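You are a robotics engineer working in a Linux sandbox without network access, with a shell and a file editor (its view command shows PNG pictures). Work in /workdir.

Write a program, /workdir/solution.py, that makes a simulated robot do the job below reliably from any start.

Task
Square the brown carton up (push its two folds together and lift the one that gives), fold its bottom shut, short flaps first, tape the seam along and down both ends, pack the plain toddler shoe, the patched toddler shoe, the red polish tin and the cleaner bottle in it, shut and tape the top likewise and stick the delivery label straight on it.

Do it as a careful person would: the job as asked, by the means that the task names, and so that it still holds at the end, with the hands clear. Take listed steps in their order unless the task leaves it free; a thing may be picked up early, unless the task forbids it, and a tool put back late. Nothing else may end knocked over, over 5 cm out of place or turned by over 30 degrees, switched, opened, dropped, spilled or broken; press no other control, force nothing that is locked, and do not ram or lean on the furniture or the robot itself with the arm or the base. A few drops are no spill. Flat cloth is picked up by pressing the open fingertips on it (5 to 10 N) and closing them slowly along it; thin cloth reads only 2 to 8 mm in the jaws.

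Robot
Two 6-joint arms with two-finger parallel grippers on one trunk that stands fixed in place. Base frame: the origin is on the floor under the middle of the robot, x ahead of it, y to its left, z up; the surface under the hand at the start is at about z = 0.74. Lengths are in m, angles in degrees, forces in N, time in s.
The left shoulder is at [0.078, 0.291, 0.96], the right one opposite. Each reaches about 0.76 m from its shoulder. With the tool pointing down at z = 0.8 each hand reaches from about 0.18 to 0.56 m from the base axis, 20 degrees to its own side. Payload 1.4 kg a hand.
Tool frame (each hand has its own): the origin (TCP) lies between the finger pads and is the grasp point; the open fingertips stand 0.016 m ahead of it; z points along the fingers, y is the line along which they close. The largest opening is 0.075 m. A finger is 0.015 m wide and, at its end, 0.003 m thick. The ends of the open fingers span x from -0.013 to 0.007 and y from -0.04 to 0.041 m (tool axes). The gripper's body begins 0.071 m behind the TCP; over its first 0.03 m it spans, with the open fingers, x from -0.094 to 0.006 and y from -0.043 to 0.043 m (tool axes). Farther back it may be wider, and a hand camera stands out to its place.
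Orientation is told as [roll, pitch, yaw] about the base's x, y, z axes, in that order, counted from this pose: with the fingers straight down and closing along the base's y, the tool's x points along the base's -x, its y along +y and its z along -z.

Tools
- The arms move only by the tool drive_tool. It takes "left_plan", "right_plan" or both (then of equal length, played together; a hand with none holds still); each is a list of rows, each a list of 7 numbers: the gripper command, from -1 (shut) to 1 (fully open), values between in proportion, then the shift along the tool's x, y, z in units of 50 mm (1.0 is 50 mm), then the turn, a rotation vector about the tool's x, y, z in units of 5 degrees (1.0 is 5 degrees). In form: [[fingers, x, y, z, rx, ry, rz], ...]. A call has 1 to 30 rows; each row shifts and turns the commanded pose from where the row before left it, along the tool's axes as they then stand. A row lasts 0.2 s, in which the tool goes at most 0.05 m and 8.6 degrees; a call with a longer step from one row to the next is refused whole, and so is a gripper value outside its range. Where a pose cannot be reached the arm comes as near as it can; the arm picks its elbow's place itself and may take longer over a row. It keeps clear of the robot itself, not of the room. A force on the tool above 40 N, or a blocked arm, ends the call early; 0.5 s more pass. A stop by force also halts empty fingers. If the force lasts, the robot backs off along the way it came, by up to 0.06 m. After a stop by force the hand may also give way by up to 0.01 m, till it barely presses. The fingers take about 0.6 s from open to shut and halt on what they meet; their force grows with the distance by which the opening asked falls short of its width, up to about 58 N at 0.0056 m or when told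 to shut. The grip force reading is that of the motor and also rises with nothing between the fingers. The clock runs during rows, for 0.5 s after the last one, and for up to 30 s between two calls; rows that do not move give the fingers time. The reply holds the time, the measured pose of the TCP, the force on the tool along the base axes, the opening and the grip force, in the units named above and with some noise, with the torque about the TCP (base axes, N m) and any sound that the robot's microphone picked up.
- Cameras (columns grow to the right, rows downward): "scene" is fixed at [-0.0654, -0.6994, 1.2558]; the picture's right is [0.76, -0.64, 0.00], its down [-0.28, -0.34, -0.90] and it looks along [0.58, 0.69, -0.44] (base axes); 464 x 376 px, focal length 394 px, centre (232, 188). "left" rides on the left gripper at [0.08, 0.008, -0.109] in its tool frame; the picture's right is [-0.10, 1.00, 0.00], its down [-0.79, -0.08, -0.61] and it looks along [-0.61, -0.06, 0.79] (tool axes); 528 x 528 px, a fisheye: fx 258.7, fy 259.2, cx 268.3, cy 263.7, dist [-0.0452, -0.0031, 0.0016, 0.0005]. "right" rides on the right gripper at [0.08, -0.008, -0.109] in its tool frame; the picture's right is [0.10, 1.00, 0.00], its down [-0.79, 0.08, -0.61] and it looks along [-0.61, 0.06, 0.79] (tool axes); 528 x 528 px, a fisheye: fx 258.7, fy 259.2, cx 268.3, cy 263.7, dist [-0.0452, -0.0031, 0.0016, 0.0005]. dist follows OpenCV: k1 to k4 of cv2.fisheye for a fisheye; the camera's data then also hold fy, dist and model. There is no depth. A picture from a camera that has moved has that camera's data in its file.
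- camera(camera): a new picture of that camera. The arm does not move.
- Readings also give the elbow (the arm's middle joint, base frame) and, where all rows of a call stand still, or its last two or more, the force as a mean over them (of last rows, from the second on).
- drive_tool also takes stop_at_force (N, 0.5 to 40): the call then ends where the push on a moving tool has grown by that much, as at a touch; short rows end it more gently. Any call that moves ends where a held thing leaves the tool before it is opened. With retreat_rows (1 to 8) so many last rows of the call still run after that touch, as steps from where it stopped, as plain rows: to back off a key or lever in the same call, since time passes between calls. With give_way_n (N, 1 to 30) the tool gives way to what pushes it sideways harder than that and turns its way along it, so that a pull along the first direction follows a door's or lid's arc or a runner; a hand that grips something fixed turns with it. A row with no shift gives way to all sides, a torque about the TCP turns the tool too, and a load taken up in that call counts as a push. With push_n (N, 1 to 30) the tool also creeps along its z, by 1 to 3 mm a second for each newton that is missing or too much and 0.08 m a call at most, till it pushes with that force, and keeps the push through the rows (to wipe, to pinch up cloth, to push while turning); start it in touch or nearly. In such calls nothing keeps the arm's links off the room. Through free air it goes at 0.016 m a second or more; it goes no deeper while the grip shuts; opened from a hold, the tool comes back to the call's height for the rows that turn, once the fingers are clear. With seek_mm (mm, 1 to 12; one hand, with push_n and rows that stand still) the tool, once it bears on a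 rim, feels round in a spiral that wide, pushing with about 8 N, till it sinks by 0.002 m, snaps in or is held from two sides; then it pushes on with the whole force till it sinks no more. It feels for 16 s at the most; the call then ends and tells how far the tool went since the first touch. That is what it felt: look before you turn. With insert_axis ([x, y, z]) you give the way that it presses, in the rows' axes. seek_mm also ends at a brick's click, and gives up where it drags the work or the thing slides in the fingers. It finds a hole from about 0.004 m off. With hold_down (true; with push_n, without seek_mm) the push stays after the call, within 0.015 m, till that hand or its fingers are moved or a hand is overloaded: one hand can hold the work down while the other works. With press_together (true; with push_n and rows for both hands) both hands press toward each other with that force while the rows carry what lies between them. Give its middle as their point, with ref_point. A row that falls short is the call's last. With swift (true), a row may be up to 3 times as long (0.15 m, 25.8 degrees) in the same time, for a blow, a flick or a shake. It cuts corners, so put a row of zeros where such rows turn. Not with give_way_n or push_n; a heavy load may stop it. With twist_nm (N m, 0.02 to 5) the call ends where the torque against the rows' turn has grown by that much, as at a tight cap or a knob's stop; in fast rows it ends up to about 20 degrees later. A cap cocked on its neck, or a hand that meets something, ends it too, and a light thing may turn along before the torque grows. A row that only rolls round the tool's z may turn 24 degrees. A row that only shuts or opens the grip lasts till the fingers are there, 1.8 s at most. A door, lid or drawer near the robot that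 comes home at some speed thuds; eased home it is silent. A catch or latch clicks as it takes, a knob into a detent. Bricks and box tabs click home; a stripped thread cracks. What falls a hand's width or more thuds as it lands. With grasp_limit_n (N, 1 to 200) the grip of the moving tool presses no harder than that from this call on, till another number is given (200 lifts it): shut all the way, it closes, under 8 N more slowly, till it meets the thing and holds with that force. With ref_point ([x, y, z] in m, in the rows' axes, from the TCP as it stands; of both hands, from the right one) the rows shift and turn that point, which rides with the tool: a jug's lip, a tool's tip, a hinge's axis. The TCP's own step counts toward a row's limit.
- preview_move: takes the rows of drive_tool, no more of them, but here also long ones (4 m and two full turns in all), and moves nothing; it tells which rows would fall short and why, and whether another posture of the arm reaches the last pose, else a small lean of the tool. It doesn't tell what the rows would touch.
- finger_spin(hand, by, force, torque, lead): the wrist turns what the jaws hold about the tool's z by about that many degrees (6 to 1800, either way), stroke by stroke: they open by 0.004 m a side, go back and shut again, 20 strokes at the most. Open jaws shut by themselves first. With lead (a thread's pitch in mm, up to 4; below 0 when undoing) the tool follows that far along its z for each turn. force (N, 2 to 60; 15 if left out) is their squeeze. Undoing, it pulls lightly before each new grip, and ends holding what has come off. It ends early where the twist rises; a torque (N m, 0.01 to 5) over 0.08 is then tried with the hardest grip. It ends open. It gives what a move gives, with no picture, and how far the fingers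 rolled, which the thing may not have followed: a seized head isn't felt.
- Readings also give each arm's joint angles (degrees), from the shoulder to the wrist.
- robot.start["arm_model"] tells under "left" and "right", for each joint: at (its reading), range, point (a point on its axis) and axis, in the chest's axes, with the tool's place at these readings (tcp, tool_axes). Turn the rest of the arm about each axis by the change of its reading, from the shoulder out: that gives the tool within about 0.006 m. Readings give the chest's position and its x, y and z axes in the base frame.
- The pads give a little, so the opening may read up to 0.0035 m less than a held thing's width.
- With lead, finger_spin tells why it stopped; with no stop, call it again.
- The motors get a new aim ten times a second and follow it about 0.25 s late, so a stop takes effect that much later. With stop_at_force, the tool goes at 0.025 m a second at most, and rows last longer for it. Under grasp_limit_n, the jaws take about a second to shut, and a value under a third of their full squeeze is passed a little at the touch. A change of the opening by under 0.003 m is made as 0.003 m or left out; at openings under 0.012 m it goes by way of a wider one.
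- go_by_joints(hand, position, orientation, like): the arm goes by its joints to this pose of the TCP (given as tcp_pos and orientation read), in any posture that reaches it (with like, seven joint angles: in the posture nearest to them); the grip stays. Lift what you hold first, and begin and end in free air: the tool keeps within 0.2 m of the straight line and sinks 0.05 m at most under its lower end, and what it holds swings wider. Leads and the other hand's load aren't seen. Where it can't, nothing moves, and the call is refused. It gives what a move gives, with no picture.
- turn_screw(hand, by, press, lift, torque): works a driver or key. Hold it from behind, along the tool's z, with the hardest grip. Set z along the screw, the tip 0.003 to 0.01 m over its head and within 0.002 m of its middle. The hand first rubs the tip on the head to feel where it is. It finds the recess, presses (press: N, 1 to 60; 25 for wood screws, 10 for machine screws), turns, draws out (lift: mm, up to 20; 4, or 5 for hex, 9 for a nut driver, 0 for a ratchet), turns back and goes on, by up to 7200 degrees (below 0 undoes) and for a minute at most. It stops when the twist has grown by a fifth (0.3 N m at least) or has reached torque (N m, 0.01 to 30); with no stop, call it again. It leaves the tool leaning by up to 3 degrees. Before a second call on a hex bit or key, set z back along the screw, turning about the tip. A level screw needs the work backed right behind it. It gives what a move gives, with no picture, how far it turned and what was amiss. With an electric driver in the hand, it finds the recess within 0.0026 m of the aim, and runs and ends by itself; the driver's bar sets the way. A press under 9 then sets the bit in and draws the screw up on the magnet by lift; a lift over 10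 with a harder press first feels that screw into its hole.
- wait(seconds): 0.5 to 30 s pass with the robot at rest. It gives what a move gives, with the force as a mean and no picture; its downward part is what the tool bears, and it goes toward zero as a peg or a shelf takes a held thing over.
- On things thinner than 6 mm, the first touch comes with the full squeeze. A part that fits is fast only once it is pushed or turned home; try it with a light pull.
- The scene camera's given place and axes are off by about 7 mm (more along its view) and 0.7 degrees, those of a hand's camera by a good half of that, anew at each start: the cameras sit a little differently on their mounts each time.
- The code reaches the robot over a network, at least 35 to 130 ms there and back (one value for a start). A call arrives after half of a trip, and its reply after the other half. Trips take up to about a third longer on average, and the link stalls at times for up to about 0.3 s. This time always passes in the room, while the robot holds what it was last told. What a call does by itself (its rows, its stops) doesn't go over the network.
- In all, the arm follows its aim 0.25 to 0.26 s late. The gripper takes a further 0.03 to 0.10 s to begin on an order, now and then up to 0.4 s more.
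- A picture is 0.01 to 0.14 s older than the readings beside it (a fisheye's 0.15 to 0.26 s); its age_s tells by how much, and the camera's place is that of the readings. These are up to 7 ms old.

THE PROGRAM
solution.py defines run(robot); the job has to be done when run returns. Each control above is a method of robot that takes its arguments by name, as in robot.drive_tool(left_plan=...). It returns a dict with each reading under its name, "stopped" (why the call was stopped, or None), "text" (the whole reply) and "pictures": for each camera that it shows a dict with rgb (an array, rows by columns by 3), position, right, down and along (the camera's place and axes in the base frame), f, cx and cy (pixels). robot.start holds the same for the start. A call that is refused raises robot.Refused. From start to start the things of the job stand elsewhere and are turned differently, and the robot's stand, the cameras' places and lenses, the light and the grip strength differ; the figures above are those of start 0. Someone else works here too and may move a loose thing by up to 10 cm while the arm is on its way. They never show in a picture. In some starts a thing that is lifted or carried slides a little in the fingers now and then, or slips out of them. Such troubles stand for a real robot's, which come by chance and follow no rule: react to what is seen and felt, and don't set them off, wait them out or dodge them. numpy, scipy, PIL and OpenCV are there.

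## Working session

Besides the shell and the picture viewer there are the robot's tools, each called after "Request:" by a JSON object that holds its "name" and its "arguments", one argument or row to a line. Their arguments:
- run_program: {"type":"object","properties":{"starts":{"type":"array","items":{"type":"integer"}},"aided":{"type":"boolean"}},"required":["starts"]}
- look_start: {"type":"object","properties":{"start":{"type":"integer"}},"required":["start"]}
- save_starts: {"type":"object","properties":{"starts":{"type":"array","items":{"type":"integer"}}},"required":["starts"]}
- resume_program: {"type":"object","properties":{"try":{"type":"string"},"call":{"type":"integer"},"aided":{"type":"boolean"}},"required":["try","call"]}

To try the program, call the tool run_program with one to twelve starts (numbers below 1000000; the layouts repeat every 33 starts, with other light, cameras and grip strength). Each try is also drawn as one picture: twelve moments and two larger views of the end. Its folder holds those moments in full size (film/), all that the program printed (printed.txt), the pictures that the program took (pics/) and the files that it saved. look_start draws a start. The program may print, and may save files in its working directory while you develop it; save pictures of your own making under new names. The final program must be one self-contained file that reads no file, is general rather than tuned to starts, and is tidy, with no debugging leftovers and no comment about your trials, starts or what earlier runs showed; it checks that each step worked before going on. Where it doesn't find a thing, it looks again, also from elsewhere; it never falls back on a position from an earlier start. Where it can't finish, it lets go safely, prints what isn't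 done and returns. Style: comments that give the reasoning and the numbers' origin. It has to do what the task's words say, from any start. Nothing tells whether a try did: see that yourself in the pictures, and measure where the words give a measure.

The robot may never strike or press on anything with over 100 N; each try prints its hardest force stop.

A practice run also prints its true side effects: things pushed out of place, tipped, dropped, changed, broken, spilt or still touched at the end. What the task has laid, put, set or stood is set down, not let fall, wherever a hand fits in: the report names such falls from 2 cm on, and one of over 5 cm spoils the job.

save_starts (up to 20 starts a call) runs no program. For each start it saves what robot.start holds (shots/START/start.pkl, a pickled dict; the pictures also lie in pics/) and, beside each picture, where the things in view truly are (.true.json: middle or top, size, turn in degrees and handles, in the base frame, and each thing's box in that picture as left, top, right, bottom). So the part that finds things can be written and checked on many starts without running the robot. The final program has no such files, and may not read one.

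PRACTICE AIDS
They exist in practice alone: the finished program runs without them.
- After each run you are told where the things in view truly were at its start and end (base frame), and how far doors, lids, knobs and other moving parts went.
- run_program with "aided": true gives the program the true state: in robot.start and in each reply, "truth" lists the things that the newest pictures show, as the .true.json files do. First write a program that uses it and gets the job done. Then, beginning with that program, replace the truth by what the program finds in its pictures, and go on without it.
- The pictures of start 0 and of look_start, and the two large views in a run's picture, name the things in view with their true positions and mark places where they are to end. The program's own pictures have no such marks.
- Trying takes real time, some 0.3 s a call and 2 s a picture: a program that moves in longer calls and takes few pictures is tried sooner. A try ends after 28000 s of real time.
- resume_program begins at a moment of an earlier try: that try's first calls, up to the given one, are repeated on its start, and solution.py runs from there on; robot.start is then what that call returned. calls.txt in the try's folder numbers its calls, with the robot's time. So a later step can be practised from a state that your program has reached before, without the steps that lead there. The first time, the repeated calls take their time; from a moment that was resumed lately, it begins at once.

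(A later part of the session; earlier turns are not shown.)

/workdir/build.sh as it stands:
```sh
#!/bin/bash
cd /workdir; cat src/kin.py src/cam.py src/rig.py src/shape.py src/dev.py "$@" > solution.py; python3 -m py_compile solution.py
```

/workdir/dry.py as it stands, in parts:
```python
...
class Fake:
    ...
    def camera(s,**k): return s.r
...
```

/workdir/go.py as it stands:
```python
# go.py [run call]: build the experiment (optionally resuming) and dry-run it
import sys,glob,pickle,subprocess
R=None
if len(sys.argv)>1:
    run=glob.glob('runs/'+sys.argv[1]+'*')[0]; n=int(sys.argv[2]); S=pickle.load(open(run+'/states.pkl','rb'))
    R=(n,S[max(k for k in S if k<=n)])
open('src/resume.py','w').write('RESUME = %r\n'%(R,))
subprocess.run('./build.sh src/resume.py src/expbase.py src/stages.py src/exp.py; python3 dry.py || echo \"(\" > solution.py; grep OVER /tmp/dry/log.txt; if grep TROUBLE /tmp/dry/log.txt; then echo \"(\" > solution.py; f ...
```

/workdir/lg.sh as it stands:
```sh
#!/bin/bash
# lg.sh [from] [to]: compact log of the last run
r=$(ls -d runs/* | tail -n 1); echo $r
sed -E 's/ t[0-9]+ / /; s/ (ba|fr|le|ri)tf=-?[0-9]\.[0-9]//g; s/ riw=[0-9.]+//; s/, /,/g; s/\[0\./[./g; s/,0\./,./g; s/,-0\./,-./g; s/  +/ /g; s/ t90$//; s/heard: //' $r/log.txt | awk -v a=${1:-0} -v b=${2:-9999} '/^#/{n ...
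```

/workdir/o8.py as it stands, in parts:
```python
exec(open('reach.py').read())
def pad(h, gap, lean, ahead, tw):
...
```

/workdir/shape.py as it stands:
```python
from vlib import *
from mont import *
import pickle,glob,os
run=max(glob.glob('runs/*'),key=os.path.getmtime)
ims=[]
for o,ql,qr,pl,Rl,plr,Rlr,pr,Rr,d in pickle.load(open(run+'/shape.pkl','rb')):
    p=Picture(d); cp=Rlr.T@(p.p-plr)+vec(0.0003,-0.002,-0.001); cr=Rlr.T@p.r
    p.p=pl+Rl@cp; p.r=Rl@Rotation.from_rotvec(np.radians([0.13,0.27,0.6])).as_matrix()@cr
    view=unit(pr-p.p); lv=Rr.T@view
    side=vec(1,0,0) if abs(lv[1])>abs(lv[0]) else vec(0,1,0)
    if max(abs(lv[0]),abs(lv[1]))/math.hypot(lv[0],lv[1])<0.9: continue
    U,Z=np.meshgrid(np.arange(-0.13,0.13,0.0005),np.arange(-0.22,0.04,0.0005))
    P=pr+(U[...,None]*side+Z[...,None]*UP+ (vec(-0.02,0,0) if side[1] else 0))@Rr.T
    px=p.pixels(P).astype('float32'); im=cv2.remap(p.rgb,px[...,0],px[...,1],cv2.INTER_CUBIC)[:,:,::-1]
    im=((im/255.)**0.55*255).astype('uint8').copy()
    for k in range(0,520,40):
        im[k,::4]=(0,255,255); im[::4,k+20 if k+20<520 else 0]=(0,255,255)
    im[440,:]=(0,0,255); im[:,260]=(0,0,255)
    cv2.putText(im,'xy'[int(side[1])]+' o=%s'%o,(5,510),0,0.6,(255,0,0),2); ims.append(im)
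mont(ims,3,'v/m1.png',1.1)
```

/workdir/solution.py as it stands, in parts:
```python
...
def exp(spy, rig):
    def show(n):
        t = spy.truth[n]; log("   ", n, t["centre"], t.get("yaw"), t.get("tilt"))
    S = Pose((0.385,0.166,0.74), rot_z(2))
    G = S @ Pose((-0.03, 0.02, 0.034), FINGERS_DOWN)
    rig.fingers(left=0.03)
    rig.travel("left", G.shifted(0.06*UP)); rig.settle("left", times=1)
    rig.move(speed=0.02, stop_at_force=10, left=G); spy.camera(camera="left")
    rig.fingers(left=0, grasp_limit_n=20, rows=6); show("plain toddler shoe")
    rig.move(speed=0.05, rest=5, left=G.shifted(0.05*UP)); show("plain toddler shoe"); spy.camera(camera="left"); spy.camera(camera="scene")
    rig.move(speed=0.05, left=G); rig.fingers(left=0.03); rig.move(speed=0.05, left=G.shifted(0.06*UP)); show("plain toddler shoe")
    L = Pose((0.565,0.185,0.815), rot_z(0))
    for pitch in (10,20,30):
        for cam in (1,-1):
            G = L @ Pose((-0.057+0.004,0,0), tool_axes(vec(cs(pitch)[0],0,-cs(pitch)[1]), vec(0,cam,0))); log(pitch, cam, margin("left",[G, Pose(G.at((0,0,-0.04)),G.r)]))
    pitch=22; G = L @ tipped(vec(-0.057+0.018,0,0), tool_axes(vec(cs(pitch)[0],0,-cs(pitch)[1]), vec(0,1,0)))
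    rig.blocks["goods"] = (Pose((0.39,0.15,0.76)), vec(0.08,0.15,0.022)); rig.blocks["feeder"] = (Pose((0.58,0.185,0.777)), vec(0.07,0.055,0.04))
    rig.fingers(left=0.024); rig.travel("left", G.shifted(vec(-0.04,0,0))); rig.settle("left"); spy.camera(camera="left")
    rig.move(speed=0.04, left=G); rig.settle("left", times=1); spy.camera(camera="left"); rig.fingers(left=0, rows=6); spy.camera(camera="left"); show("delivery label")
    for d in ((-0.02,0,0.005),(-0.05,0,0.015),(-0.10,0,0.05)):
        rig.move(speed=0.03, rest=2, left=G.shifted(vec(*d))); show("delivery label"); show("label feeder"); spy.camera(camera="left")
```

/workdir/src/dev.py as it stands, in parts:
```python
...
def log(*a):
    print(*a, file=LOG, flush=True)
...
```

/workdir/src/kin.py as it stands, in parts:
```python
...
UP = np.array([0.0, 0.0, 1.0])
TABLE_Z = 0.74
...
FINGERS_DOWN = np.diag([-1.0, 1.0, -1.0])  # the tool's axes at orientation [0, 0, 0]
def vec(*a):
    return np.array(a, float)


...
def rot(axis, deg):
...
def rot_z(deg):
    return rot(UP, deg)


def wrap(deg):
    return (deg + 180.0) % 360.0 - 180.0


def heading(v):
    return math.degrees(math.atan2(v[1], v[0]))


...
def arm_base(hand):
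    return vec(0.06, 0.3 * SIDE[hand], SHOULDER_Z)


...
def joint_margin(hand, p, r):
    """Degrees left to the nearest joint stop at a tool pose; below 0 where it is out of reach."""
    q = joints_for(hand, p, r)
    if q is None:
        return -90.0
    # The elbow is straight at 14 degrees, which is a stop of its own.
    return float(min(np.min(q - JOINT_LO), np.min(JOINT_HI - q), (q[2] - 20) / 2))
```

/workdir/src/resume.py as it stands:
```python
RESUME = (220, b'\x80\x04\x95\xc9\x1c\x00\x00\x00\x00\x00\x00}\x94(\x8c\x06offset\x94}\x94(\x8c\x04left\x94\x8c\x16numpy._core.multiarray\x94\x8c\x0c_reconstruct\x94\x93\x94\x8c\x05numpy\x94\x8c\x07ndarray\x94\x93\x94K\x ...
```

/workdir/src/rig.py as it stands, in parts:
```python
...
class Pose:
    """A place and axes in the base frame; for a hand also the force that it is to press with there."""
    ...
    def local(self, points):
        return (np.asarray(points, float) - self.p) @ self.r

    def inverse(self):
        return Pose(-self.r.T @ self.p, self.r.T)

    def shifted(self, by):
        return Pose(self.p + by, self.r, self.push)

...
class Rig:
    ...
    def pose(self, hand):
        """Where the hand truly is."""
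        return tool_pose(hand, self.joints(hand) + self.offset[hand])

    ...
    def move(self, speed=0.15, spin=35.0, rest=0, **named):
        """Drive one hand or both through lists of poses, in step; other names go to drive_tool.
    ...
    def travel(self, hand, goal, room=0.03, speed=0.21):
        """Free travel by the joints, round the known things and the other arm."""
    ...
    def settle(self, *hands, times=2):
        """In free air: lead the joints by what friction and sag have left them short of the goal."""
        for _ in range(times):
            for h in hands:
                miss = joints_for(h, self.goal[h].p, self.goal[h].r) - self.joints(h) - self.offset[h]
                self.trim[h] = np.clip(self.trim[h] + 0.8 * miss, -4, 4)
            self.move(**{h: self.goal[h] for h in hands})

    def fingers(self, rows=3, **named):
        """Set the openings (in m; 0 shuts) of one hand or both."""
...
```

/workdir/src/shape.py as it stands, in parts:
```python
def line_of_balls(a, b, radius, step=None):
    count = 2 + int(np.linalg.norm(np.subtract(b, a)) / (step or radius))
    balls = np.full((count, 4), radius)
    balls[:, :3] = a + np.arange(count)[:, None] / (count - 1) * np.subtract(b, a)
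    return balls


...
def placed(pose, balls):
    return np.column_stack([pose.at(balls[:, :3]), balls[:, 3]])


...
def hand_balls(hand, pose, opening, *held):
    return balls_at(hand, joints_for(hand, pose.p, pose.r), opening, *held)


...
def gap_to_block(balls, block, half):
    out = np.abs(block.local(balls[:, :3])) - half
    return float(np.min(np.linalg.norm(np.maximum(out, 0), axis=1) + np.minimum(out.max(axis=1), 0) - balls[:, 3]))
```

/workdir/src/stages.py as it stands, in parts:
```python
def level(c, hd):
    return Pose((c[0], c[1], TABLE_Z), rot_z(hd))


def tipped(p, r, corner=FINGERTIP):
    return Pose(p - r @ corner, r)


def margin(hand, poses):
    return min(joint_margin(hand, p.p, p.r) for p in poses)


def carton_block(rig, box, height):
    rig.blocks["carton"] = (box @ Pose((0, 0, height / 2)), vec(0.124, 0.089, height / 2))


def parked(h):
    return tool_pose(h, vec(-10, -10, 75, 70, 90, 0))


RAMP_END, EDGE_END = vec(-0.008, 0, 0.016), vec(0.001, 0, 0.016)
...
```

View /workdir/v/m1.png

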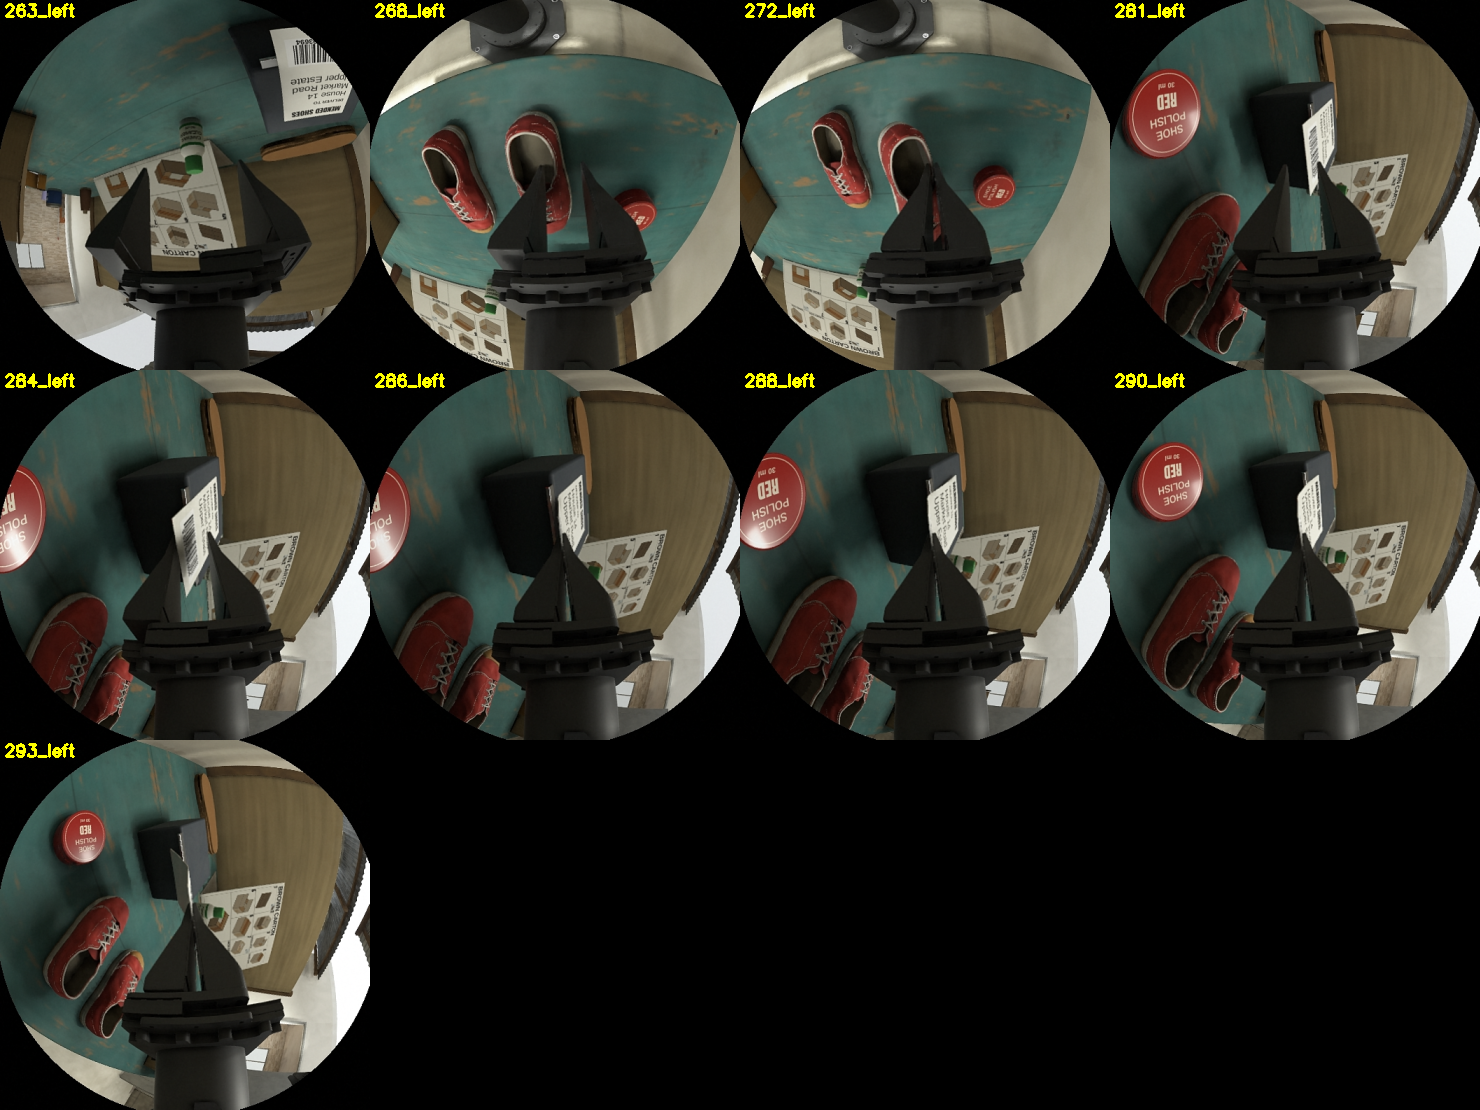

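```bash
cd /workdir
cat >> src/stages.py <<'E'


def leaning(direction, lean):
    """fingers down, then pointing `lean` degrees toward the direction that the ramp faces"""
    return rot_z(direction) @ rot(vec(0, 1, 0), -lean) @ FINGERS_DOWN


GOODS = {"plain toddler shoe": (vec(0.072, 0.028, 0.021), 0.026), "patched toddler shoe": (vec(0.072, 0.028, 0.021), 0.026),
         "red polish tin": (vec(0.029, 0.029, 0.012), 0.02), "cleaner bottle": (vec(0.019, 0.019, 0.0445), 0.045)}


def true_good(spy, name):
    t = spy.truth[name]
    return Pose((*t["centre"][:2], TABLE_Z), rot_z(t["yaw"] + 90))


def good_block(rig, name, pose):
    half = GOODS[name][0]
    rig.blocks[name] = (pose.shifted(half[2] * UP), half)


def room(rig, hand, pose, opening, skip=()):
    if joint_margin(hand, pose.p, pose.r) < 0: return -1
    balls = hand_balls(hand, pose, opening)
    return min(gap_to_block(balls, *b) for n, b in rig.blocks.items() if n not in skip)


def good_balls(name):
    half = GOODS[name][0]
    r = min(half[1], half[2])
    return np.vstack([line_of_balls((r - half[0], y, z), (half[0] - r, y, z), r) for y in (r - half[1], half[1] - r) for z in (r, 2 * half[2] - r)])


def fetch(spy, rig, name, to):
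    h, at = "left", true_good(spy, name)
    half, height = GOODS[name]
    options = []
    for lean in range(0, 75, 10):
        for turn in ((0,) if "shoe" in name else range(-90, 91, 15)):
            src = at if "shoe" in name else Pose(at.p, rot_z(heading(at.p - arm_base(h)) + turn))
            grip = tipped(vec(0, 0, height), leaning(0, lean), vec(-0.009, 0, 0))
            dst = to if "shoe" in name else Pose(to.p, rot_z(heading(to.p - arm_base(h))))
            poses = [(p @ grip).shifted(z * UP) for p in (src, dst) for z in (0, 0.06)]
            m = margin(h, poses)
            if m > 0: options.append((min(m, 10) + 500 * min(0.02, *(room(rig, h, p, 0.075, (name, "table")) for p in poses)) - 0.02 * lean - 0.02 * abs(turn), lean, turn, src, dst, grip))
    score, lean, turn, src, dst, grip = max(options, key=lambda o: o[0])
    log("fetch", name, round(score, 1), lean, turn)
    rig.fingers(left=0.075)
    rig.travel(h, (src @ grip).shifted(0.06 * UP)); rig.settle(h, times=1)
    rig.move(speed=0.06, left=src @ grip); rig.fingers(left=0, grasp_limit_n=15, rows=6)
    del rig.blocks[name]; rig.held[h] = placed(grip.inverse(), good_balls(name))
    rig.move(speed=0.08, left=(src @ grip).shifted(0.06 * UP))
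    rig.travel(h, (dst @ grip).shifted(0.05 * UP)); rig.settle(h, times=1)
    rig.move(speed=0.05, rest=1, left=dst @ grip); rig.fingers(left=0.075); rig.held[h] = np.zeros((0, 4))
    rig.move(speed=0.08, left=(dst @ grip).shifted(0.07 * UP)); good_block(rig, name, dst)
    rig.travel(h, parked(h))


def put_in(spy, rig, name, box, src, grip, entry, spot, opening, over):
    h = "right"
    rig.fingers(right=opening)
    rig.travel(h, (src @ grip).shifted(0.06 * UP)); rig.settle(h, times=1)
    rig.move(speed=0.05, right=src @ grip); rig.settle(h, times=1); rig.fingers(right=0, grasp_limit_n=20, rows=6)
    del rig.blocks[name]; rig.held[h] = placed(grip.inverse(), good_balls(name))
    rig.move(speed=0.08, right=(src @ grip).shifted(0.06 * UP)); spy.camera(camera=h); show(spy, name, rig.pose(h) @ grip.inverse())
    above = (box @ entry @ grip).shifted(over * UP)
    log("   margins", [round(margin(h, [p])) for p in (above, box @ entry @ grip, box @ spot @ grip)])
    rig.travel(h, above, speed=0.15); rig.settle(h, times=1); spy.camera(camera=h)
    rig.move(speed=0.06, right=[(box @ entry @ grip).shifted(0.05 * UP), (box @ spot @ grip).shifted(0.012 * UP)]); rig.settle(h, times=1)
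    rig.move(speed=0.03, rest=1, right=box @ spot @ grip); spy.camera(camera=h); show(spy, name, box)
    rig.fingers(right=opening); rig.held[h] = np.zeros((0, 4))
    rig.move(speed=0.08, right=[(box @ spot @ grip).shifted(0.03 * UP), (box @ entry @ grip).shifted(0.06 * UP), above]); spy.camera(camera=h); show(spy, name, box)


def show(spy, name, frame):
    t = spy.truth[name]
    log("   ", name, np.round(1000 * frame.local(t["centre"])), round(wrap(t["yaw"] + 90 - heading(frame.r[:, 0]))), t.get("tilt"))
E
cat > src/exp.py <<'E'
def exp(spy, rig):
    spy.verbose = False; spy.expect = ((0.406, -0.293), 99)
    box = level((0.406, -0.293), 99); carton_block(rig, box, 0.205)
    for n in GOODS: good_block(rig, n, true_good(spy, n))
    rig.blocks["feeder"] = (Pose((0.58,0.185,0.777)), vec(0.07,0.055,0.04))
    rig.travel("right", parked("right"))
    stage = level((0.42, -0.06), -10)
    def look(n):
        if "Fake" in type(spy.robot).__name__: return stage
        spy.camera(camera="left"); show(spy, n, stage); return true_good(spy, n)
    for n, side in (("plain toddler shoe", -1), ("patched toddler shoe", 1)):
        fetch(spy, rig, n, stage)
        src = look(n)
        grip = Pose((-0.03, -side * 0.02, 0.043), FINGERS_DOWN)
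        put_in(spy, rig, n, box, src, grip, Pose((0.025, side * 0.012, 0.008), rot_z(side*7)), Pose((0.030, side * 0.036, 0.009), rot_z(side*7)), 0.03, 0.215)
        rig.travel("right", parked("right"))
    n = "red polish tin"; fetch(spy, rig, n, stage); src = Pose(look(n).p, rot_z(-30))
    grip = tipped(vec(0, 0, 0.004), leaning(0, 32), vec(-0.008, 0, 0.016))
    put_in(spy, rig, n, box, src, grip, Pose((-0.066, 0, 0.008), rot_z(180)), Pose((-0.068, 0, 0.009), rot_z(180)), 0.07, 0.21)
    rig.travel("right", parked("right"))
    n = "cleaner bottle"; fetch(spy, rig, n, stage); src = Pose(look(n).p, rot_z(0))
    grip = tipped(vec(0, 0, 0.075), leaning(0, 12), vec(-0.01, 0, 0))
    put_in(spy, rig, n, box, src, grip, Pose((0, 0, 0.008), rot_z(180)), Pose((0, 0, 0.009), rot_z(180)), 0.055, 0.21)
    rig.travel("right", parked("right"))
    spy.verbose = True; spy.camera(camera="scene")
E
python3 go.py 058 220; grep -v "^#" /tmp/dry/log.txt | cut -c1-200
```

```text
dry ok 109
fetch plain toddler shoe 17.1 10 0
    plain toddler shoe [-74. 216. -39.] 12 0
   margins [5, 34, 35]
    plain toddler shoe [457. -51.  21.] -97 0
    plain toddler shoe [457. -51.  21.] -97 0
fetch patched toddler shoe 19.8 10 0
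    patched toddler shoe [-58. 126. -39.] 9 0
   margins [4, 20, 21]
    patched toddler shoe [366. -37.  21.] -100 0
    patched toddler shoe [366. -37.  21.] -100 0
fetch red polish tin 19.6 20 0
    red polish tin [-154.  289.  -48.] -73 0
   margins [18, 37, 38]
    red polish tin [ 549. -112.   12.] 158 0
    red polish tin [ 549. -112.   12.] 158 0
fetch cleaner bottle 18.8 60 0
    cleaner bottle [267.  67. -16.] 159 0
   margins [-2, 36, 36]
    cleaner bottle [ 252. -324.   44.] 60 0
    cleaner bottle [ 252. -324.   44.] 60 0
```

Request:
{"name": "resume_program", "arguments": {
  "try": "runs/058_start0",
  "call": 220,
  "aided": true
}}

```text
start 0: the program ran to its end; ended at 537 s after 15 calls; force stops 0; side effects: plain toddler shoe was let fall 2 cm into its place; picture: runs/060_start0/film.png
truly, at the start (base frame, m): plain toddler shoe middle [0.385, 0.166, 0.761], turned -88.0 degrees; brown carton inside top [0.426, -0.129, 0.828], turned -95.0 degrees; patched toddler shoe middle [0.385, 0.074, 0.761], turned -91.0 degrees; red polish tin middle [0.431, 0.267, 0.752], turned 167.0 degrees; cleaner bottle middle [0.687, 0.007, 0.784], turned 69.0 degrees; delivery label middle [0.565, 0.185, 0.815], turned -90.0 degrees; brown carton left bottom flap middle [0.384, -0.089, 0.749], turned to 0.0 degrees (shut 90.0, open 0.0); brown carton front bottom flap middle [0.377, -0.124, 0.742], turned to 0.0 degrees (shut 90.0, open 0.0); brown carton left wall middle [0.479, -0.098, 0.749], turned to 2.0 degrees (shut 90.0, open 0.0); brown carton back bottom flap middle [0.361, -0.293, 0.752], turned to 0.0 degrees (shut 90.0, open 0.0); brown carton right bottom flap middle [0.362, -0.328, 0.745], turned to -0.0 degrees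 (shut 90.0, open 0.0); label feeder middle [0.591, 0.185, 0.777], turned -90.0 degrees; brown carton back wall middle [0.459, -0.302, 0.752], turned to 178.0 degrees (shut 90.0, open 0.0); brown carton left top flap middle [0.573, -0.107, 0.749], turned to 0.0 degrees (shut 90.0, open 0.0); brown carton right wall middle [0.456, -0.337, 0.745], turned to 2.0 degrees (shut 90.0, open 0.0); brown carton front top flap middle [0.574, -0.142, 0.742], turned to 0.0 degrees (shut 90.0, open 0.0)
truly, at the end (base frame, m): brown carton middle [0.492, -0.28, 0.797], turned -81.0 degrees; plain toddler shoe middle [0.384, 0.166, 0.761], turned -89.0 degrees; brown carton inside top [0.406, -0.293, 0.748], turned -81.0 degrees; patched toddler shoe middle [0.385, 0.074, 0.761], turned -91.0 degrees; red polish tin middle [0.431, 0.267, 0.752], turned 167.0 degrees; cleaner bottle middle [0.687, 0.007, 0.784], turned 69.0 degrees; delivery label middle [0.565, 0.185, 0.815], turned -90.0 degrees; brown carton back top flap middle [0.321, -0.3, 0.897], turned to 1.0 degrees (shut 90.0, open 0.0); brown carton right top flap middle [0.425, -0.41, 0.893], turned to 0.0 degrees (shut 90.0, open 0.0); brown carton front top flap middle [0.491, -0.28, 0.896], turned to 1.4 degrees (shut 90.0, open 0.0); brown carton left top flap middle [0.388, -0.17, 0.893], turned to 1.2 degrees (shut 90.0, open 0.0); brown carton back wall middle [0.32, -0.3, 0.798], turned to 87.9 degrees (shut 90.0, open 0.0); brown carton right wall middle [0.424, -0.41, 0.798], turned to 92.1 degrees (shut 90.0, open 0.0); brown carton left wall middle [0.387, -0.169, 0.798], turned to 92.1 degrees (shut 90.0, open 0.0); brown carton right bottom flap middle [0.419, -0.367, 0.746], turned to 89.8 degrees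 (shut 90.0, open 0.0); brown carton back bottom flap middle [0.362, -0.293, 0.742], turned to 89.8 degrees (shut 90.0, open 0.0)
truly, parts that move: brown carton left bottom flap turns from 90 (shut) to 0 (open) degrees: 0 at the start, 0 to 89.8 on the way, 89.8 at the end; brown carton front bottom flap turns from 90 (shut) to 0 (open) degrees: 0 at the start, 0 to 90.1 on the way, 90.1 at the end; brown carton left wall turns from 90 (shut) to 0 (open) degrees: 2 at the start, 2 to 92.1 on the way, 92.1 at the end; brown carton back bottom flap turns from 90 (shut) to 0 (open) degrees: 0 at the start, 0 to 89.8 on the way, 89.8 at the end; brown carton right bottom flap turns from 90 (shut) to 0 (open) degrees: -0 at the start, -0 to 89.8 on the way, 89.8 at the end; brown carton back wall turns from 90 (shut) to 0 (open) degrees: 178 at the start, 87.9 to 178 on the way, 87.9 at the end; brown carton left top flap turns from 90 (shut) to 0 (open) degrees: 0 at the start, 0 to 1.2 on the way, 1.2 at the end; brown carton right wall turns from 90 (shut) to 0 (open) degrees: 2 at the start, 2 to 92.1 on the way, 92.1 at the end
```

```bash
cd /workdir && W=230 ./lg.sh | tail -20
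```

```text
runs/060_start0
#221 R[.372,-.354,1.185] F[0,1,0] o40 e[0,-4,1] 
fetch plain toddler shoe 17.1 10 0
#222 L[.567,.058,.879] F[-4,2,0] o74 e[5,-2,1] 
#223 L[.383,.164,.823] F[-3,3,1] o74 e[0,-1,-4] 
#224 L[.382,.165,.825] F[0,0,-1] o74 e[-1,-1,-4] 
#225 L[.382,.166,.768] F[-1,0,3] o74 e[-1,0,-1] 
#226 L[.382,.165,.768] F[3,-1,3] o44 e[-1,0,-1] 
#227 L[.381,.166,.827] F[0,0,-1] o34 e[-1,0,-2] stopped in row 4 (left hand): the held thing left the tool; the commanded pose is now the measured one 
#228 L[.416,-.061,.819] F[-1,1,1] o0 e[-1,0,2] 
#229 L[.416,-.06,.816] F[-5,6,0] o0 e[-2,0,1] 
#230 L[.417,-.062,.768] F[0,1,1] o0 e[-1,-1,2] 
#231 L[.418,-.061,.767] F[-3,3,2] o75 e[0,0,1] 
#232 L[.418,-.061,.834] F[-1,1,-1] o75 e[0,0,-2] 
#233 L[.368,.357,1.182] F[2,-1,1] o75 e[1,1,0] 
#234 cam left babf=89.8 lew=92.1 ribf=89.8 C[.492,-.28,.797] y-81
 plain toddler shoe [-75. 216. 21.] 11 0
#235 R[.372,-.355,1.186] F[0,0,1] o30 e[0,0,0] 
TROUBLE the right hand cannot reach [.354 0.185 0.843]
```

```bash
cd /workdir && python3 - <<'E'
s=open('src/stages.py').read()
s=s.replace("""            grip = tipped(vec(0, 0, height), leaning(0, lean), vec(-0.009, 0, 0))
""","""            grip = tipped(vec(0, 0, height), leaning(0, lean), vec(-0.009, 0, 0))
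            if "shoe" in name: grip = tipped(vec(-0.026, 0.02, 0.027), leaning(0, lean))
""")
s=s.replace("""    log("fetch", name, round(score, 1), lean, turn)
    rig.fingers(left=0.075)""","""    log("fetch", name, round(score, 1), lean, turn)
    opening = 0.03 if "shoe" in name else 0.075
    rig.fingers(left=opening)""")
s=s.replace("rig.fingers(left=0, grasp_limit_n=15, rows=6)","rig.fingers(left=0, grasp_limit_n=20, rows=6)")
s=s.replace("rig.fingers(left=0.075); rig.held[h] = np.zeros((0, 4))","rig.fingers(left=opening); rig.held[h] = np.zeros((0, 4))")
open('src/stages.py','w').write(s)
E
python3 go.py 058 220
```

```text
dry ok 109
```

Request:
{"name": "resume_program", "arguments": {
  "try": "runs/058_start0",
  "call": 220,
  "aided": true
}}

```text
start 0: the program ran to its end; ended at 745 s after 130 calls; force stops 0; side effects: none; picture: runs/061_start0/film.png
truly, at the start (base frame, m): plain toddler shoe middle [0.385, 0.166, 0.761], turned -88.0 degrees; brown carton inside top [0.426, -0.129, 0.828], turned -95.0 degrees; patched toddler shoe middle [0.385, 0.074, 0.761], turned -91.0 degrees; red polish tin middle [0.431, 0.267, 0.752], turned 167.0 degrees; cleaner bottle middle [0.687, 0.007, 0.784], turned 69.0 degrees; delivery label middle [0.565, 0.185, 0.815], turned -90.0 degrees; brown carton left bottom flap middle [0.384, -0.089, 0.749], turned to 0.0 degrees (shut 90.0, open 0.0); brown carton front bottom flap middle [0.377, -0.124, 0.742], turned to 0.0 degrees (shut 90.0, open 0.0); brown carton left wall middle [0.479, -0.098, 0.749], turned to 2.0 degrees (shut 90.0, open 0.0); brown carton back bottom flap middle [0.361, -0.293, 0.752], turned to 0.0 degrees (shut 90.0, open 0.0); brown carton right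 bottom flap middle [0.362, -0.328, 0.745], turned to -0.0 degrees (shut 90.0, open 0.0); label feeder middle [0.591, 0.185, 0.777], turned -90.0 degrees; brown carton back wall middle [0.459, -0.302, 0.752], turned to 178.0 degrees (shut 90.0, open 0.0); brown carton left top flap middle [0.573, -0.107, 0.749], turned to 0.0 degrees (shut 90.0, open 0.0); brown carton right wall middle [0.456, -0.337, 0.745], turned to 2.0 degrees (shut 90.0, open 0.0); brown carton front top flap middle [0.574, -0.142, 0.742], turned to 0.0 degrees (shut 90.0, open 0.0)
truly, at the end (base frame, m): brown carton middle [0.507, -0.283, 0.797], turned -80.0 degrees; plain toddler shoe middle [0.473, -0.252, 0.768], turned 15.0 degrees; brown carton inside top [0.422, -0.299, 0.748], turned -80.0 degrees; red polish tin middle [0.469, -0.35, 0.759], turned 71.0 degrees; cleaner bottle middle [0.416, -0.249, 0.792], turned -34.0 degrees; delivery label middle [0.565, 0.185, 0.815], turned -90.0 degrees; brown carton back top flap middle [0.335, -0.308, 0.897], turned to 0.0 degrees (shut 90.0, open 0.0); brown carton right top flap middle [0.443, -0.415, 0.893], turned to 0.0 degrees (shut 90.0, open 0.0); brown carton front top flap middle [0.507, -0.283, 0.896], turned to 0.8 degrees (shut 90.0, open 0.0); brown carton left top flap middle [0.399, -0.175, 0.892], turned to -1.4 degrees (shut 90.0, open 0.0); brown carton back wall middle [0.335, -0.308, 0.798], turned to 87.9 degrees (shut 90.0, open 0.0); brown carton right wall middle [0.443, -0.416, 0.798], turned to 92.1 degrees (shut 90.0, open 0.0); brown carton left wall middle [0.399, -0.176, 0.798], turned to 92.1 degrees (shut 90.0, open 0.0); brown carton right bottom flap middle [0.437, -0.373, 0.746], turned to 89.8 degrees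 (shut 90.0, open 0.0); brown carton back bottom flap middle [0.378, -0.3, 0.742], turned to 89.9 degrees (shut 90.0, open 0.0)
truly, parts that move: brown carton left bottom flap turns from 90 (shut) to 0 (open) degrees: 0 at the start, 0 to 89.8 on the way, 89.8 at the end; brown carton front bottom flap turns from 90 (shut) to 0 (open) degrees: 0 at the start, 0 to 90.1 on the way, 90.1 at the end; brown carton left wall turns from 90 (shut) to 0 (open) degrees: 2 at the start, 2 to 92.1 on the way, 92.1 at the end; brown carton back bottom flap turns from 90 (shut) to 0 (open) degrees: 0 at the start, 0 to 89.9 on the way, 89.9 at the end; brown carton right bottom flap turns from 90 (shut) to 0 (open) degrees: -0 at the start, -0 to 89.8 on the way, 89.8 at the end; brown carton back wall turns from 90 (shut) to 0 (open) degrees: 178 at the start, 87.9 to 178 on the way, 87.9 at the end; brown carton left top flap turns from 90 (shut) to 0 (open) degrees: 0 at the start, -8.7 to 1.2 on the way, -1.4 at the end; brown carton right wall turns from 90 (shut) to 0 (open) degrees: 2 at the start, 2 to 92.1 on the way, 92.1 at the end
```

```bash
cd /workdir && W=150 ./lg.sh | grep -vE "F\[-?[0-6],-?[0-6],-?[0-6]\] o[0-9]+ e\[-?[0-4],-?[0-4],-?[0-4]\] $"
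```

```text
runs/061_start0
fetch plain toddler shoe 19.8 10 0
#222 L[.566,.057,.879] F[-4,2,-1] o30 e[5,-2,0] 
#234 cam left babf=89.8 lew=92.1 ribf=89.8 C[.492,-.28,.797] y-81
 plain toddler shoe [ 4. -0. 21.] 0 0
#236 R[.403,-.03,.85] F[-5,-3,-1] o30 e[-1,-3,6] 
#237 R[.404,-.027,.845] F[-4,-3,0] o30 e[-1,-3,5] 
#238 R[.402,-.026,.788] F[-2,-1,4] o30 e[-3,-2,8] 
#239 R[.401,-.027,.785] F[0,0,3] o30 e[-6,-3,7] 
#240 R[.403,-.027,.783] F[1,3,5] o4 e[-4,-2,6] 
#242 cam right lew=92.1 ribf=89.8 C[.492,-.28,.797] y-81
 plain toddler shoe [11. 11. 29.] 7 21
 margins [5,34,35]
#245 cam right babf=89.8 frbf=90.1 lew=92.1 C[.492,-.28,.797] y-81
#246 R[.423,-.285,.806] F[-3,-1,1] o4 e[-5,-3,3] 
#248 R[.438,-.282,.797] F[-2,0,5] o4 e[8,-1,7] the right forearm leant on something,up to 8 N 
#249 cam right babf=89.8 frbf=90.1 lebf=89.8 lew=92.1 ribf=89.8 C[.493,-.28,.797] y-81 t89
 plain toddler shoe [ 37. -56. 46.] -1 25
#250 R[.441,-.282,.798] F[-2,-1,1] o30 e[11,-1,8] the right forearm leant on something,up to 8 N 
#252 cam right babf=89.8 frbf=90.1 lew=92.1 C[.493,-.28,.797] y-81
 plain toddler shoe [ 36. -60. 28.] 4 0
fetch patched toddler shoe 19.8 10 0
#257 L[.358,.089,.787] F[-1,1,10] o30 e[0,-2,3] 
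#258 L[.359,.088,.785] F[1,-1,9] o3 e[0,-3,1] 
#259 L[.357,.091,.84] F[1,0,-3] o3 e[-1,0,-5] 
#262 L[.398,-.038,.787] F[1,-2,8] o3 e[-1,0,3] 
#266 cam left babf=89.8 lew=92.1 ribf=89.8 C[.493,-.28,.797] y-81
 patched toddler shoe [ 6. 6. 21.] 9 0
#271 R[.401,-.067,.786] F[-4,-3,2] o30 e[-6,-3,6] 
#272 R[.398,-.071,.787] F[-2,-3,7] o3 e[-9,-7,7] 
#273 R[.404,-.068,.841] F[-3,-2,-2] o3 e[-3,-5,0] 
#274 cam right lew=92.1 ribf=89.8 C[.493,-.28,.797] y-81
 patched toddler shoe [ 9. -2. 26.] -6 25
 margins [4,20,21]
#276 R[.424,-.289,1.008] F[-4,-2,-4] o3 e[-5,-2,2] 
#277 cam right babf=89.8 frbf=90.1 lew=92.1 C[.493,-.28,.797] y-81
#280 R[.402,-.287,.795] F[0,0,4] o3 e[-4,-2,5] 
#281 cam right babf=89.8 frbf=90.1 lebf=89.8 lew=92.1 ribf=89.8 C[.493,-.28,.797] y-81
 patched toddler shoe [34. 20. 38.] 1 28
#282 R[.402,-.288,.794] F[0,0,2] o30 e[-4,-3,5] 
#284 cam right frbf=90.1 lew=92.1 ribf=89.8 C[.493,-.28,.797] y-81
 patched toddler shoe [30. 31. 28.] 12 0
#285 R[.366,-.353,1.185] F[-1,1,-2] o30 e[-6,-2,1] 
fetch red polish tin 19.6 20 0
#298 cam left babf=89.8 lew=92.1 ribf=89.8 C[.493,-.28,.797] y-81
 red polish tin [ 0. 9. 12.] -133 0
#299 R[.366,-.353,1.186] F[2,0,1] o70 e[-6,-3,3] 
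#300 R[.409,-.036,.82] F[-1,0,-1] o70 e[-6,-3,4] 
#301 R[.413,-.034,.816] F[-4,-3,0] o70 e[-6,-3,5] 
#302 R[.416,-.034,.758] F[-5,-2,10] o70 e[-3,-3,6] 
#303 R[.416,-.034,.757] F[-5,-3,10] o70 e[-2,-4,8] 
#304 R[.416,-.034,.758] F[-5,-3,10] o57 e[-2,-4,8] 
#306 cam right babf=89.8 lew=92.1 ribf=89.8 C[.493,-.28,.797] y-81
 red polish tin [-0. 7. 7.] -114 0
 margins [18,37,38]
#309 cam right babf=89.8 frbf=90.1 ribf=89.8 C[.493,-.28,.797] y-81
#310 R[.449,-.339,.787] F[-1,0,8] o57 e[23,0,13] the right forearm leant on something,up to 14 N 
#311 R[.447,-.34,.784] F[-2,1,10] o57 e[41,1,18] the right forearm leant on something,up to 19 N 
#312 R[.473,-.338,.784] F[-2,0,5] o57 e[67,2,30] the right forearm leant on something,up to 23 N stops so far: 1 stopped in row 4 (right hand): the ar
#313 cam right babf=89.8 frbf=90.1 lebf=89.8 ribf=89.8 C[.511,-.278,.797] y-77
 red polish tin [-63. -61. 39.] 67 12
#314 R[.473,-.339,.784] F[-3,0,5] o70 e[0,-1,0] the right forearm leant on something,up to 12 N stops so far: 1 
#315 R[.406,-.341,.956] F[-1,0,-2] o70 e[-4,-2,-8] the right forearm leant on something,up to 18 N stops so far: 1 
#316 cam right babf=89.8 frbf=90.1 ribf=89.8 C[.507,-.283,.797] y-80
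 red polish tin [-66. -54. 20.] 62 0
#317 R[.382,-.351,1.178] F[1,1,1] o70 e[10,-1,-6] stops so far: 1 
fetch cleaner bottle 18.8 60 0
#318 L[.367,.355,1.181] F[-1,0,0] o75 e[0,0,0] stops so far: 1 
#319 L[.685,.007,.848] F[-8,5,2] o75 e[-3,-3,4] stops so far: 1 
#320 L[.688,.01,.843] F[-9,4,1] o75 e[-2,-2,2] stops so far: 1 
#321 L[.688,.012,.782] F[-8,3,3] o75 e[-2,-1,2] stops so far: 1 
#322 L[.689,.011,.782] F[-4,1,0] o36 e[-1,-2,1] stops so far: 1 
#323 L[.687,.013,.836] F[0,0,-2] o36 e[-3,1,-5] stops so far: 1 
#324 L[.419,-.058,.827] F[2,-3,-3] o36 e[-2,0,-7] stops so far: 1 
#325 L[.421,-.057,.831] F[1,0,-3] o36 e[-3,1,-7] stops so far: 1 
#326 L[.422,-.057,.787] F[0,0,2] o36 e[-2,2,-2] stops so far: 1 
#327 L[.424,-.058,.789] F[-1,1,1] o75 e[0,1,0] stops so far: 1 
#328 L[.422,-.059,.857] F[1,0,-2] o75 e[-1,0,-1] stops so far: 1 
#329 L[.365,.358,1.182] F[-2,0,-4] o75 e[-2,2,1] stops so far: 1 
#330 cam left babf=89.8 lew=92.1 ribf=89.8 C[.507,-.283,.797] y-80
 cleaner bottle [ 5. 8. 44.] 151 0
#331 R[.382,-.351,1.18] F[-1,0,0] o55 e[10,0,-4] stops so far: 1 
#332 R[.409,-.042,.87] F[-5,-3,-1] o55 e[-13,2,-5] stops so far: 1 
#333 R[.42,-.045,.872] F[5,4,0] o55 e[-13,0,-9] stops so far: 1 
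#334 R[.42,-.046,.815] F[-1,0,2] o55 e[-13,-1,-6] stops so far: 1 
#335 R[.422,-.045,.813] F[3,2,0] o55 e[-13,-1,-8] stops so far: 1 
#336 R[.422,-.045,.813] F[1,0,0] o36 e[-13,-1,-8] stops so far: 1 
#337 R[.426,-.045,.873] F[-3,-1,-2] o36 e[-9,-1,-9] stops so far: 1 
#338 cam right lew=92.1 ribf=89.8 C[.507,-.283,.797] y-80
 cleaner bottle [-0. 5. 46.] 141 0
 margins [-2,36,36]
#339 R[.426,-.263,1.033] F[4,1,2] o36 e[12,16,0] right hand out of reach,approached as far as the arm can: row 22 (row 22: joint 4 at its end (1 is at
#340 R[.426,-.263,1.033] F[5,0,2] o36 e[0,0,0] stops so far: 1 
#341 cam right frbf=90.1 lebf=89.8 lew=92.1 C[.507,-.283,.797] y-80
#342 R[.414,-.274,.843] F[-1,-1,8] o36 e[-1,5,7] stops so far: 1 
#343 R[.413,-.268,.839] F[0,-1,14] o36 e[-3,15,8] stops so far: 1 
#344 R[.412,-.257,.83] F[-1,0,20] o36 e[-5,27,11] stops so far: 1 
#345 cam right babf=89.9 frbf=90.1 lebf=89.8 letf=-8 lew=92.1 ribf=89.8 C[.507,-.283,.798] y-80
 cleaner bottle [ 38. -10. 65.] -38 7
#346 R[.412,-.256,.83] F[2,0,20] o55 e[-5,27,11] stops so far: 1 
#347 R[.416,-.283,1.029] F[-4,-1,-3] o55 e[-2,1,1] stops so far: 1 
#348 cam right babf=89.9 lebf=89.8 lew=92.1 C[.507,-.283,.797] y-80
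 cleaner bottle [ 42. -17. 52.] -43 0
#349 R[.368,-.35,1.184] F[2,0,4] o55 e[-4,1,0] stops so far: 1 
#350 cam scene babf=89.9 lew=92.1 ribf=89.8 C[.507,-.283,.797] y-80
```

```bash
cd /workdir && cat reach.py; cat > o9.py <<'E'
exec(open('reach.py').read())
exec(open('src/stages.py').read())
def slabs(box, contents=()):
    out=[(box@Pose((0,sg*0.084,0.1035)),vec(0.124,0.005,0.1035)) for sg in (1,-1)]+[(box@Pose((sg*0.119,0,0.099)),vec(0.005,0.089,0.099)) for sg in (1,-1)]
    out+=[(box@Pose((0.03,sg*0.051,0.026)),vec(0.07,0.026,0.02)) for sg in contents]
    return out
def rep(box,name,poses,opening,contents=()):
    S=slabs(box,contents)
    print(name,[ (round(margin('right',[box@p])), [round(1000*gap_to_block(hand_balls('right',box@p,opening),*b)) for b in S]) if margin('right',[box@p])>-20 else None for p in poses])
X=vec(1,0,0)
for hd in (90,99,108):
  box=level((0.405,-0.295),hd); print(hd)
  for lean in (26,32,38):
    rep(box,'far %d'%lean,[tipped(vec(s,f,0.035+z),rot(X,-lean)@leaning(0,0)) for s,f,z in ((-0.002,-0.068,0),(-0.002,-0.055,0.03),(-0.002,-0.045,0.215))],0.012)
  for lean in (4,8):
    rep(box,'near %d'%lean,[tipped(vec(s,f,0.035+z),rot(X,-lean)@leaning(0,0)) for s,f,z in ((-0.002,0.016,0),(-0.002,0.005,0.04),(-0.002,0.0,0.215))],0.012,(-1,))
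  for lean,tilt,turn in ((32,8,0),(32,8,10),(36,10,0),(28,8,0)):
    rep(box,'tin %d %d %d'%(lean,tilt,turn),[tipped(vec(s,f,0.014+z),rot(X,-tilt)@leaning(180+turn,lean),RAMP_END) for s,f,z in ((-0.066,0.0,0),(-0.066,0.0,0.05),(-0.066,0.0,0.21))],0.068,(1,-1))
  for d in (0,180):
    rep(box,'bottle %d'%d,[Pose(vec(0,f,0.08+z),rot(X,-tilt)@leaning(d,0)) for f,z,tilt in ((0,0,0),(0,0.07,4),(0,0.21,14))],0.05,(1,-1))
E
python3 o9.py
```

```text
exec(open('/workdir/src/kin.py').read()); exec(open('/workdir/src/cam.py').read()); exec(open('/workdir/src/rig.py').read()); exec(open('/workdir/src/shape.py').read())
np.set_printoptions(precision=3, suppress=True, linewidth=200)
def cs(a): return math.cos(math.radians(a)), math.sin(math.radians(a))
90
far 26 [(35, [28, 3, 18, 8]), (35, [26, 16, 18, 8]), (35, [110, 54, 101, 119])]
far 32 [(35, [7, 4, 18, 8]), (35, [7, 17, 18, 8]), (35, [101, 55, 96, 119])]
far 38 [(34, [-10, 5, 18, 8]), (34, [-12, 18, 18, 8]), (35, [91, 55, 91, 118])]
near 4 [(36, [10, 17, 18, 8, 31]), (35, [21, 33, 18, 11, 37]), (9, [82, 83, 114, 120, 205])]
near 8 [(36, [3, 31, 18, 8, 32]), (36, [14, 43, 18, 10, 37]), (14, [82, 84, 112, 120, 206])]
tin 32 8 0 [(27, [6, 11, 13, 13, -10, -5]), (27, [6, 24, 13, 13, 21, 27]), (22, [43, 46, 80, 54, 171, 180])]
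tin 32 8 10 [(39, [5, 23, 16, 5, -5, -6]), (39, [5, 30, 16, 5, 25, 23]), (29, [42, 48, 77, 48, 171, 180])]
tin 36 10 0 [(24, [3, 16, 9, 20, -14, -6]), (24, [3, 25, 9, 20, 19, 28]), (24, [42, 47, 68, 53, 169, 179])]
tin 28 8 0 [(29, [6, 11, 18, 6, -8, -3]), (29, [6, 28, 18, 6, 21, 27]), (22, [43, 47, 91, 54, 171, 181])]
bottle 0 [(36, [28, 11, 12, 14, 18, 18]), (35, [24, 32, 24, 59, 86, 90]), (16, [83, 89, 125, 134, 222, 227])]
bottle 180 [(34, [28, 11, 14, 12, 18, 18]), (35, [24, 32, 59, 24, 86, 90]), (17, [83, 89, 134, 125, 222, 227])]
99
far 26 [(26, [28, 3, 18, 8]), (26, [26, 16, 18, 8]), (26, [110, 54, 101, 119])]
far 32 [(26, [7, 4, 18, 8]), (26, [7, 17, 18, 8]), (26, [101, 55, 96, 119])]
far 38 [(26, [-10, 5, 18, 8]), (26, [-12, 18, 18, 8]), (26, [91, 55, 91, 118])]
near 4 [(26, [10, 17, 18, 8, 31]), (26, [21, 32, 18, 11, 37]), (10, [82, 83, 114, 120, 205])]
near 8 [(26, [3, 30, 18, 8, 32]), (26, [14, 43, 18, 10, 37]), (15, [82, 84, 112, 120, 206])]
tin 32 8 0 [(38, [6, 12, 13, 13, -10, -5]), (38, [6, 27, 13, 13, 21, 27]), (28, [43, 46, 80, 54, 171, 180])]
tin 32 8 10 [(44, [5, 26, 16, 5, -5, -6]), (47, [5, 30, 16, 5, 25, 23]), (36, [42, 48, 77, 48, 171, 180])]
tin 36 10 0 [(36, [3, 18, 9, 20, -14, -6]), (36, [3, 29, 9, 20, 19, 28]), (31, [42, 47, 68, 53, 169, 179])]
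tin 28 8 0 [(40, [6, 13, 18, 6, -8, -3]), (40, [6, 28, 18, 6, 21, 27]), (27, [43, 47, 91, 54, 171, 181])]
bottle 0 [(27, [28, 11, 12, 14, 18, 18]), (27, [24, 32, 24, 59, 86, 90]), (17, [83, 89, 125, 134, 222, 227])]
bottle 180 [(43, [28, 12, 14, 12, 18, 18]), (35, [24, 32, 59, 24, 86, 90]), (16, [83, 89, 134, 125, 222, 227])]
108
far 26 [(18, [29, 3, 18, 8]), (17, [26, 16, 18, 8]), (17, [110, 54, 101, 119])]
far 32 [(18, [7, 4, 18, 8]), (17, [7, 17, 18, 8]), (17, [101, 55, 96, 119])]
far 38 [(18, [-9, 5, 18, 8]), (18, [-12, 18, 18, 8]), (17, [91, 55, 91, 118])]
near 4 [(16, [10, 18, 18, 8, 31]), (16, [21, 33, 18, 11, 37]), (10, [82, 83, 114, 120, 205])]
near 8 [(16, [3, 32, 18, 8, 32]), (16, [14, 43, 18, 10, 37]), (15, [82, 84, 112, 120, 206])]
tin 32 8 0 [(47, [6, 16, 13, 13, -10, -5]), (49, [6, 27, 13, 13, 21, 27]), (34, [43, 46, 80, 54, 171, 180])]
tin 32 8 10 [(43, [5, 30, 16, 5, -5, -6]), (45, [5, 30, 16, 5, 25, 23]), (41, [42, 48, 77, 48, 171, 180])]
tin 36 10 0 [(44, [3, 22, 9, 20, -14, -6]), (47, [3, 29, 9, 20, 19, 28]), (38, [42, 47, 68, 53, 169, 179])]
tin 28 8 0 [(48, [6, 17, 18, 6, -8, -3]), (50, [6, 28, 18, 6, 21, 27]), (32, [43, 47, 91, 54, 171, 181])]
bottle 0 [(18, [28, 11, 12, 14, 18, 18]), (18, [24, 32, 24, 59, 86, 90]), (17, [83, 89, 125, 134, 222, 227])]
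bottle 180 [(43, [28, 13, 14, 12, 18, 18]), (34, [24, 32, 59, 24, 86, 90]), (15, [83, 89, 134, 125, 222, 227])]
```

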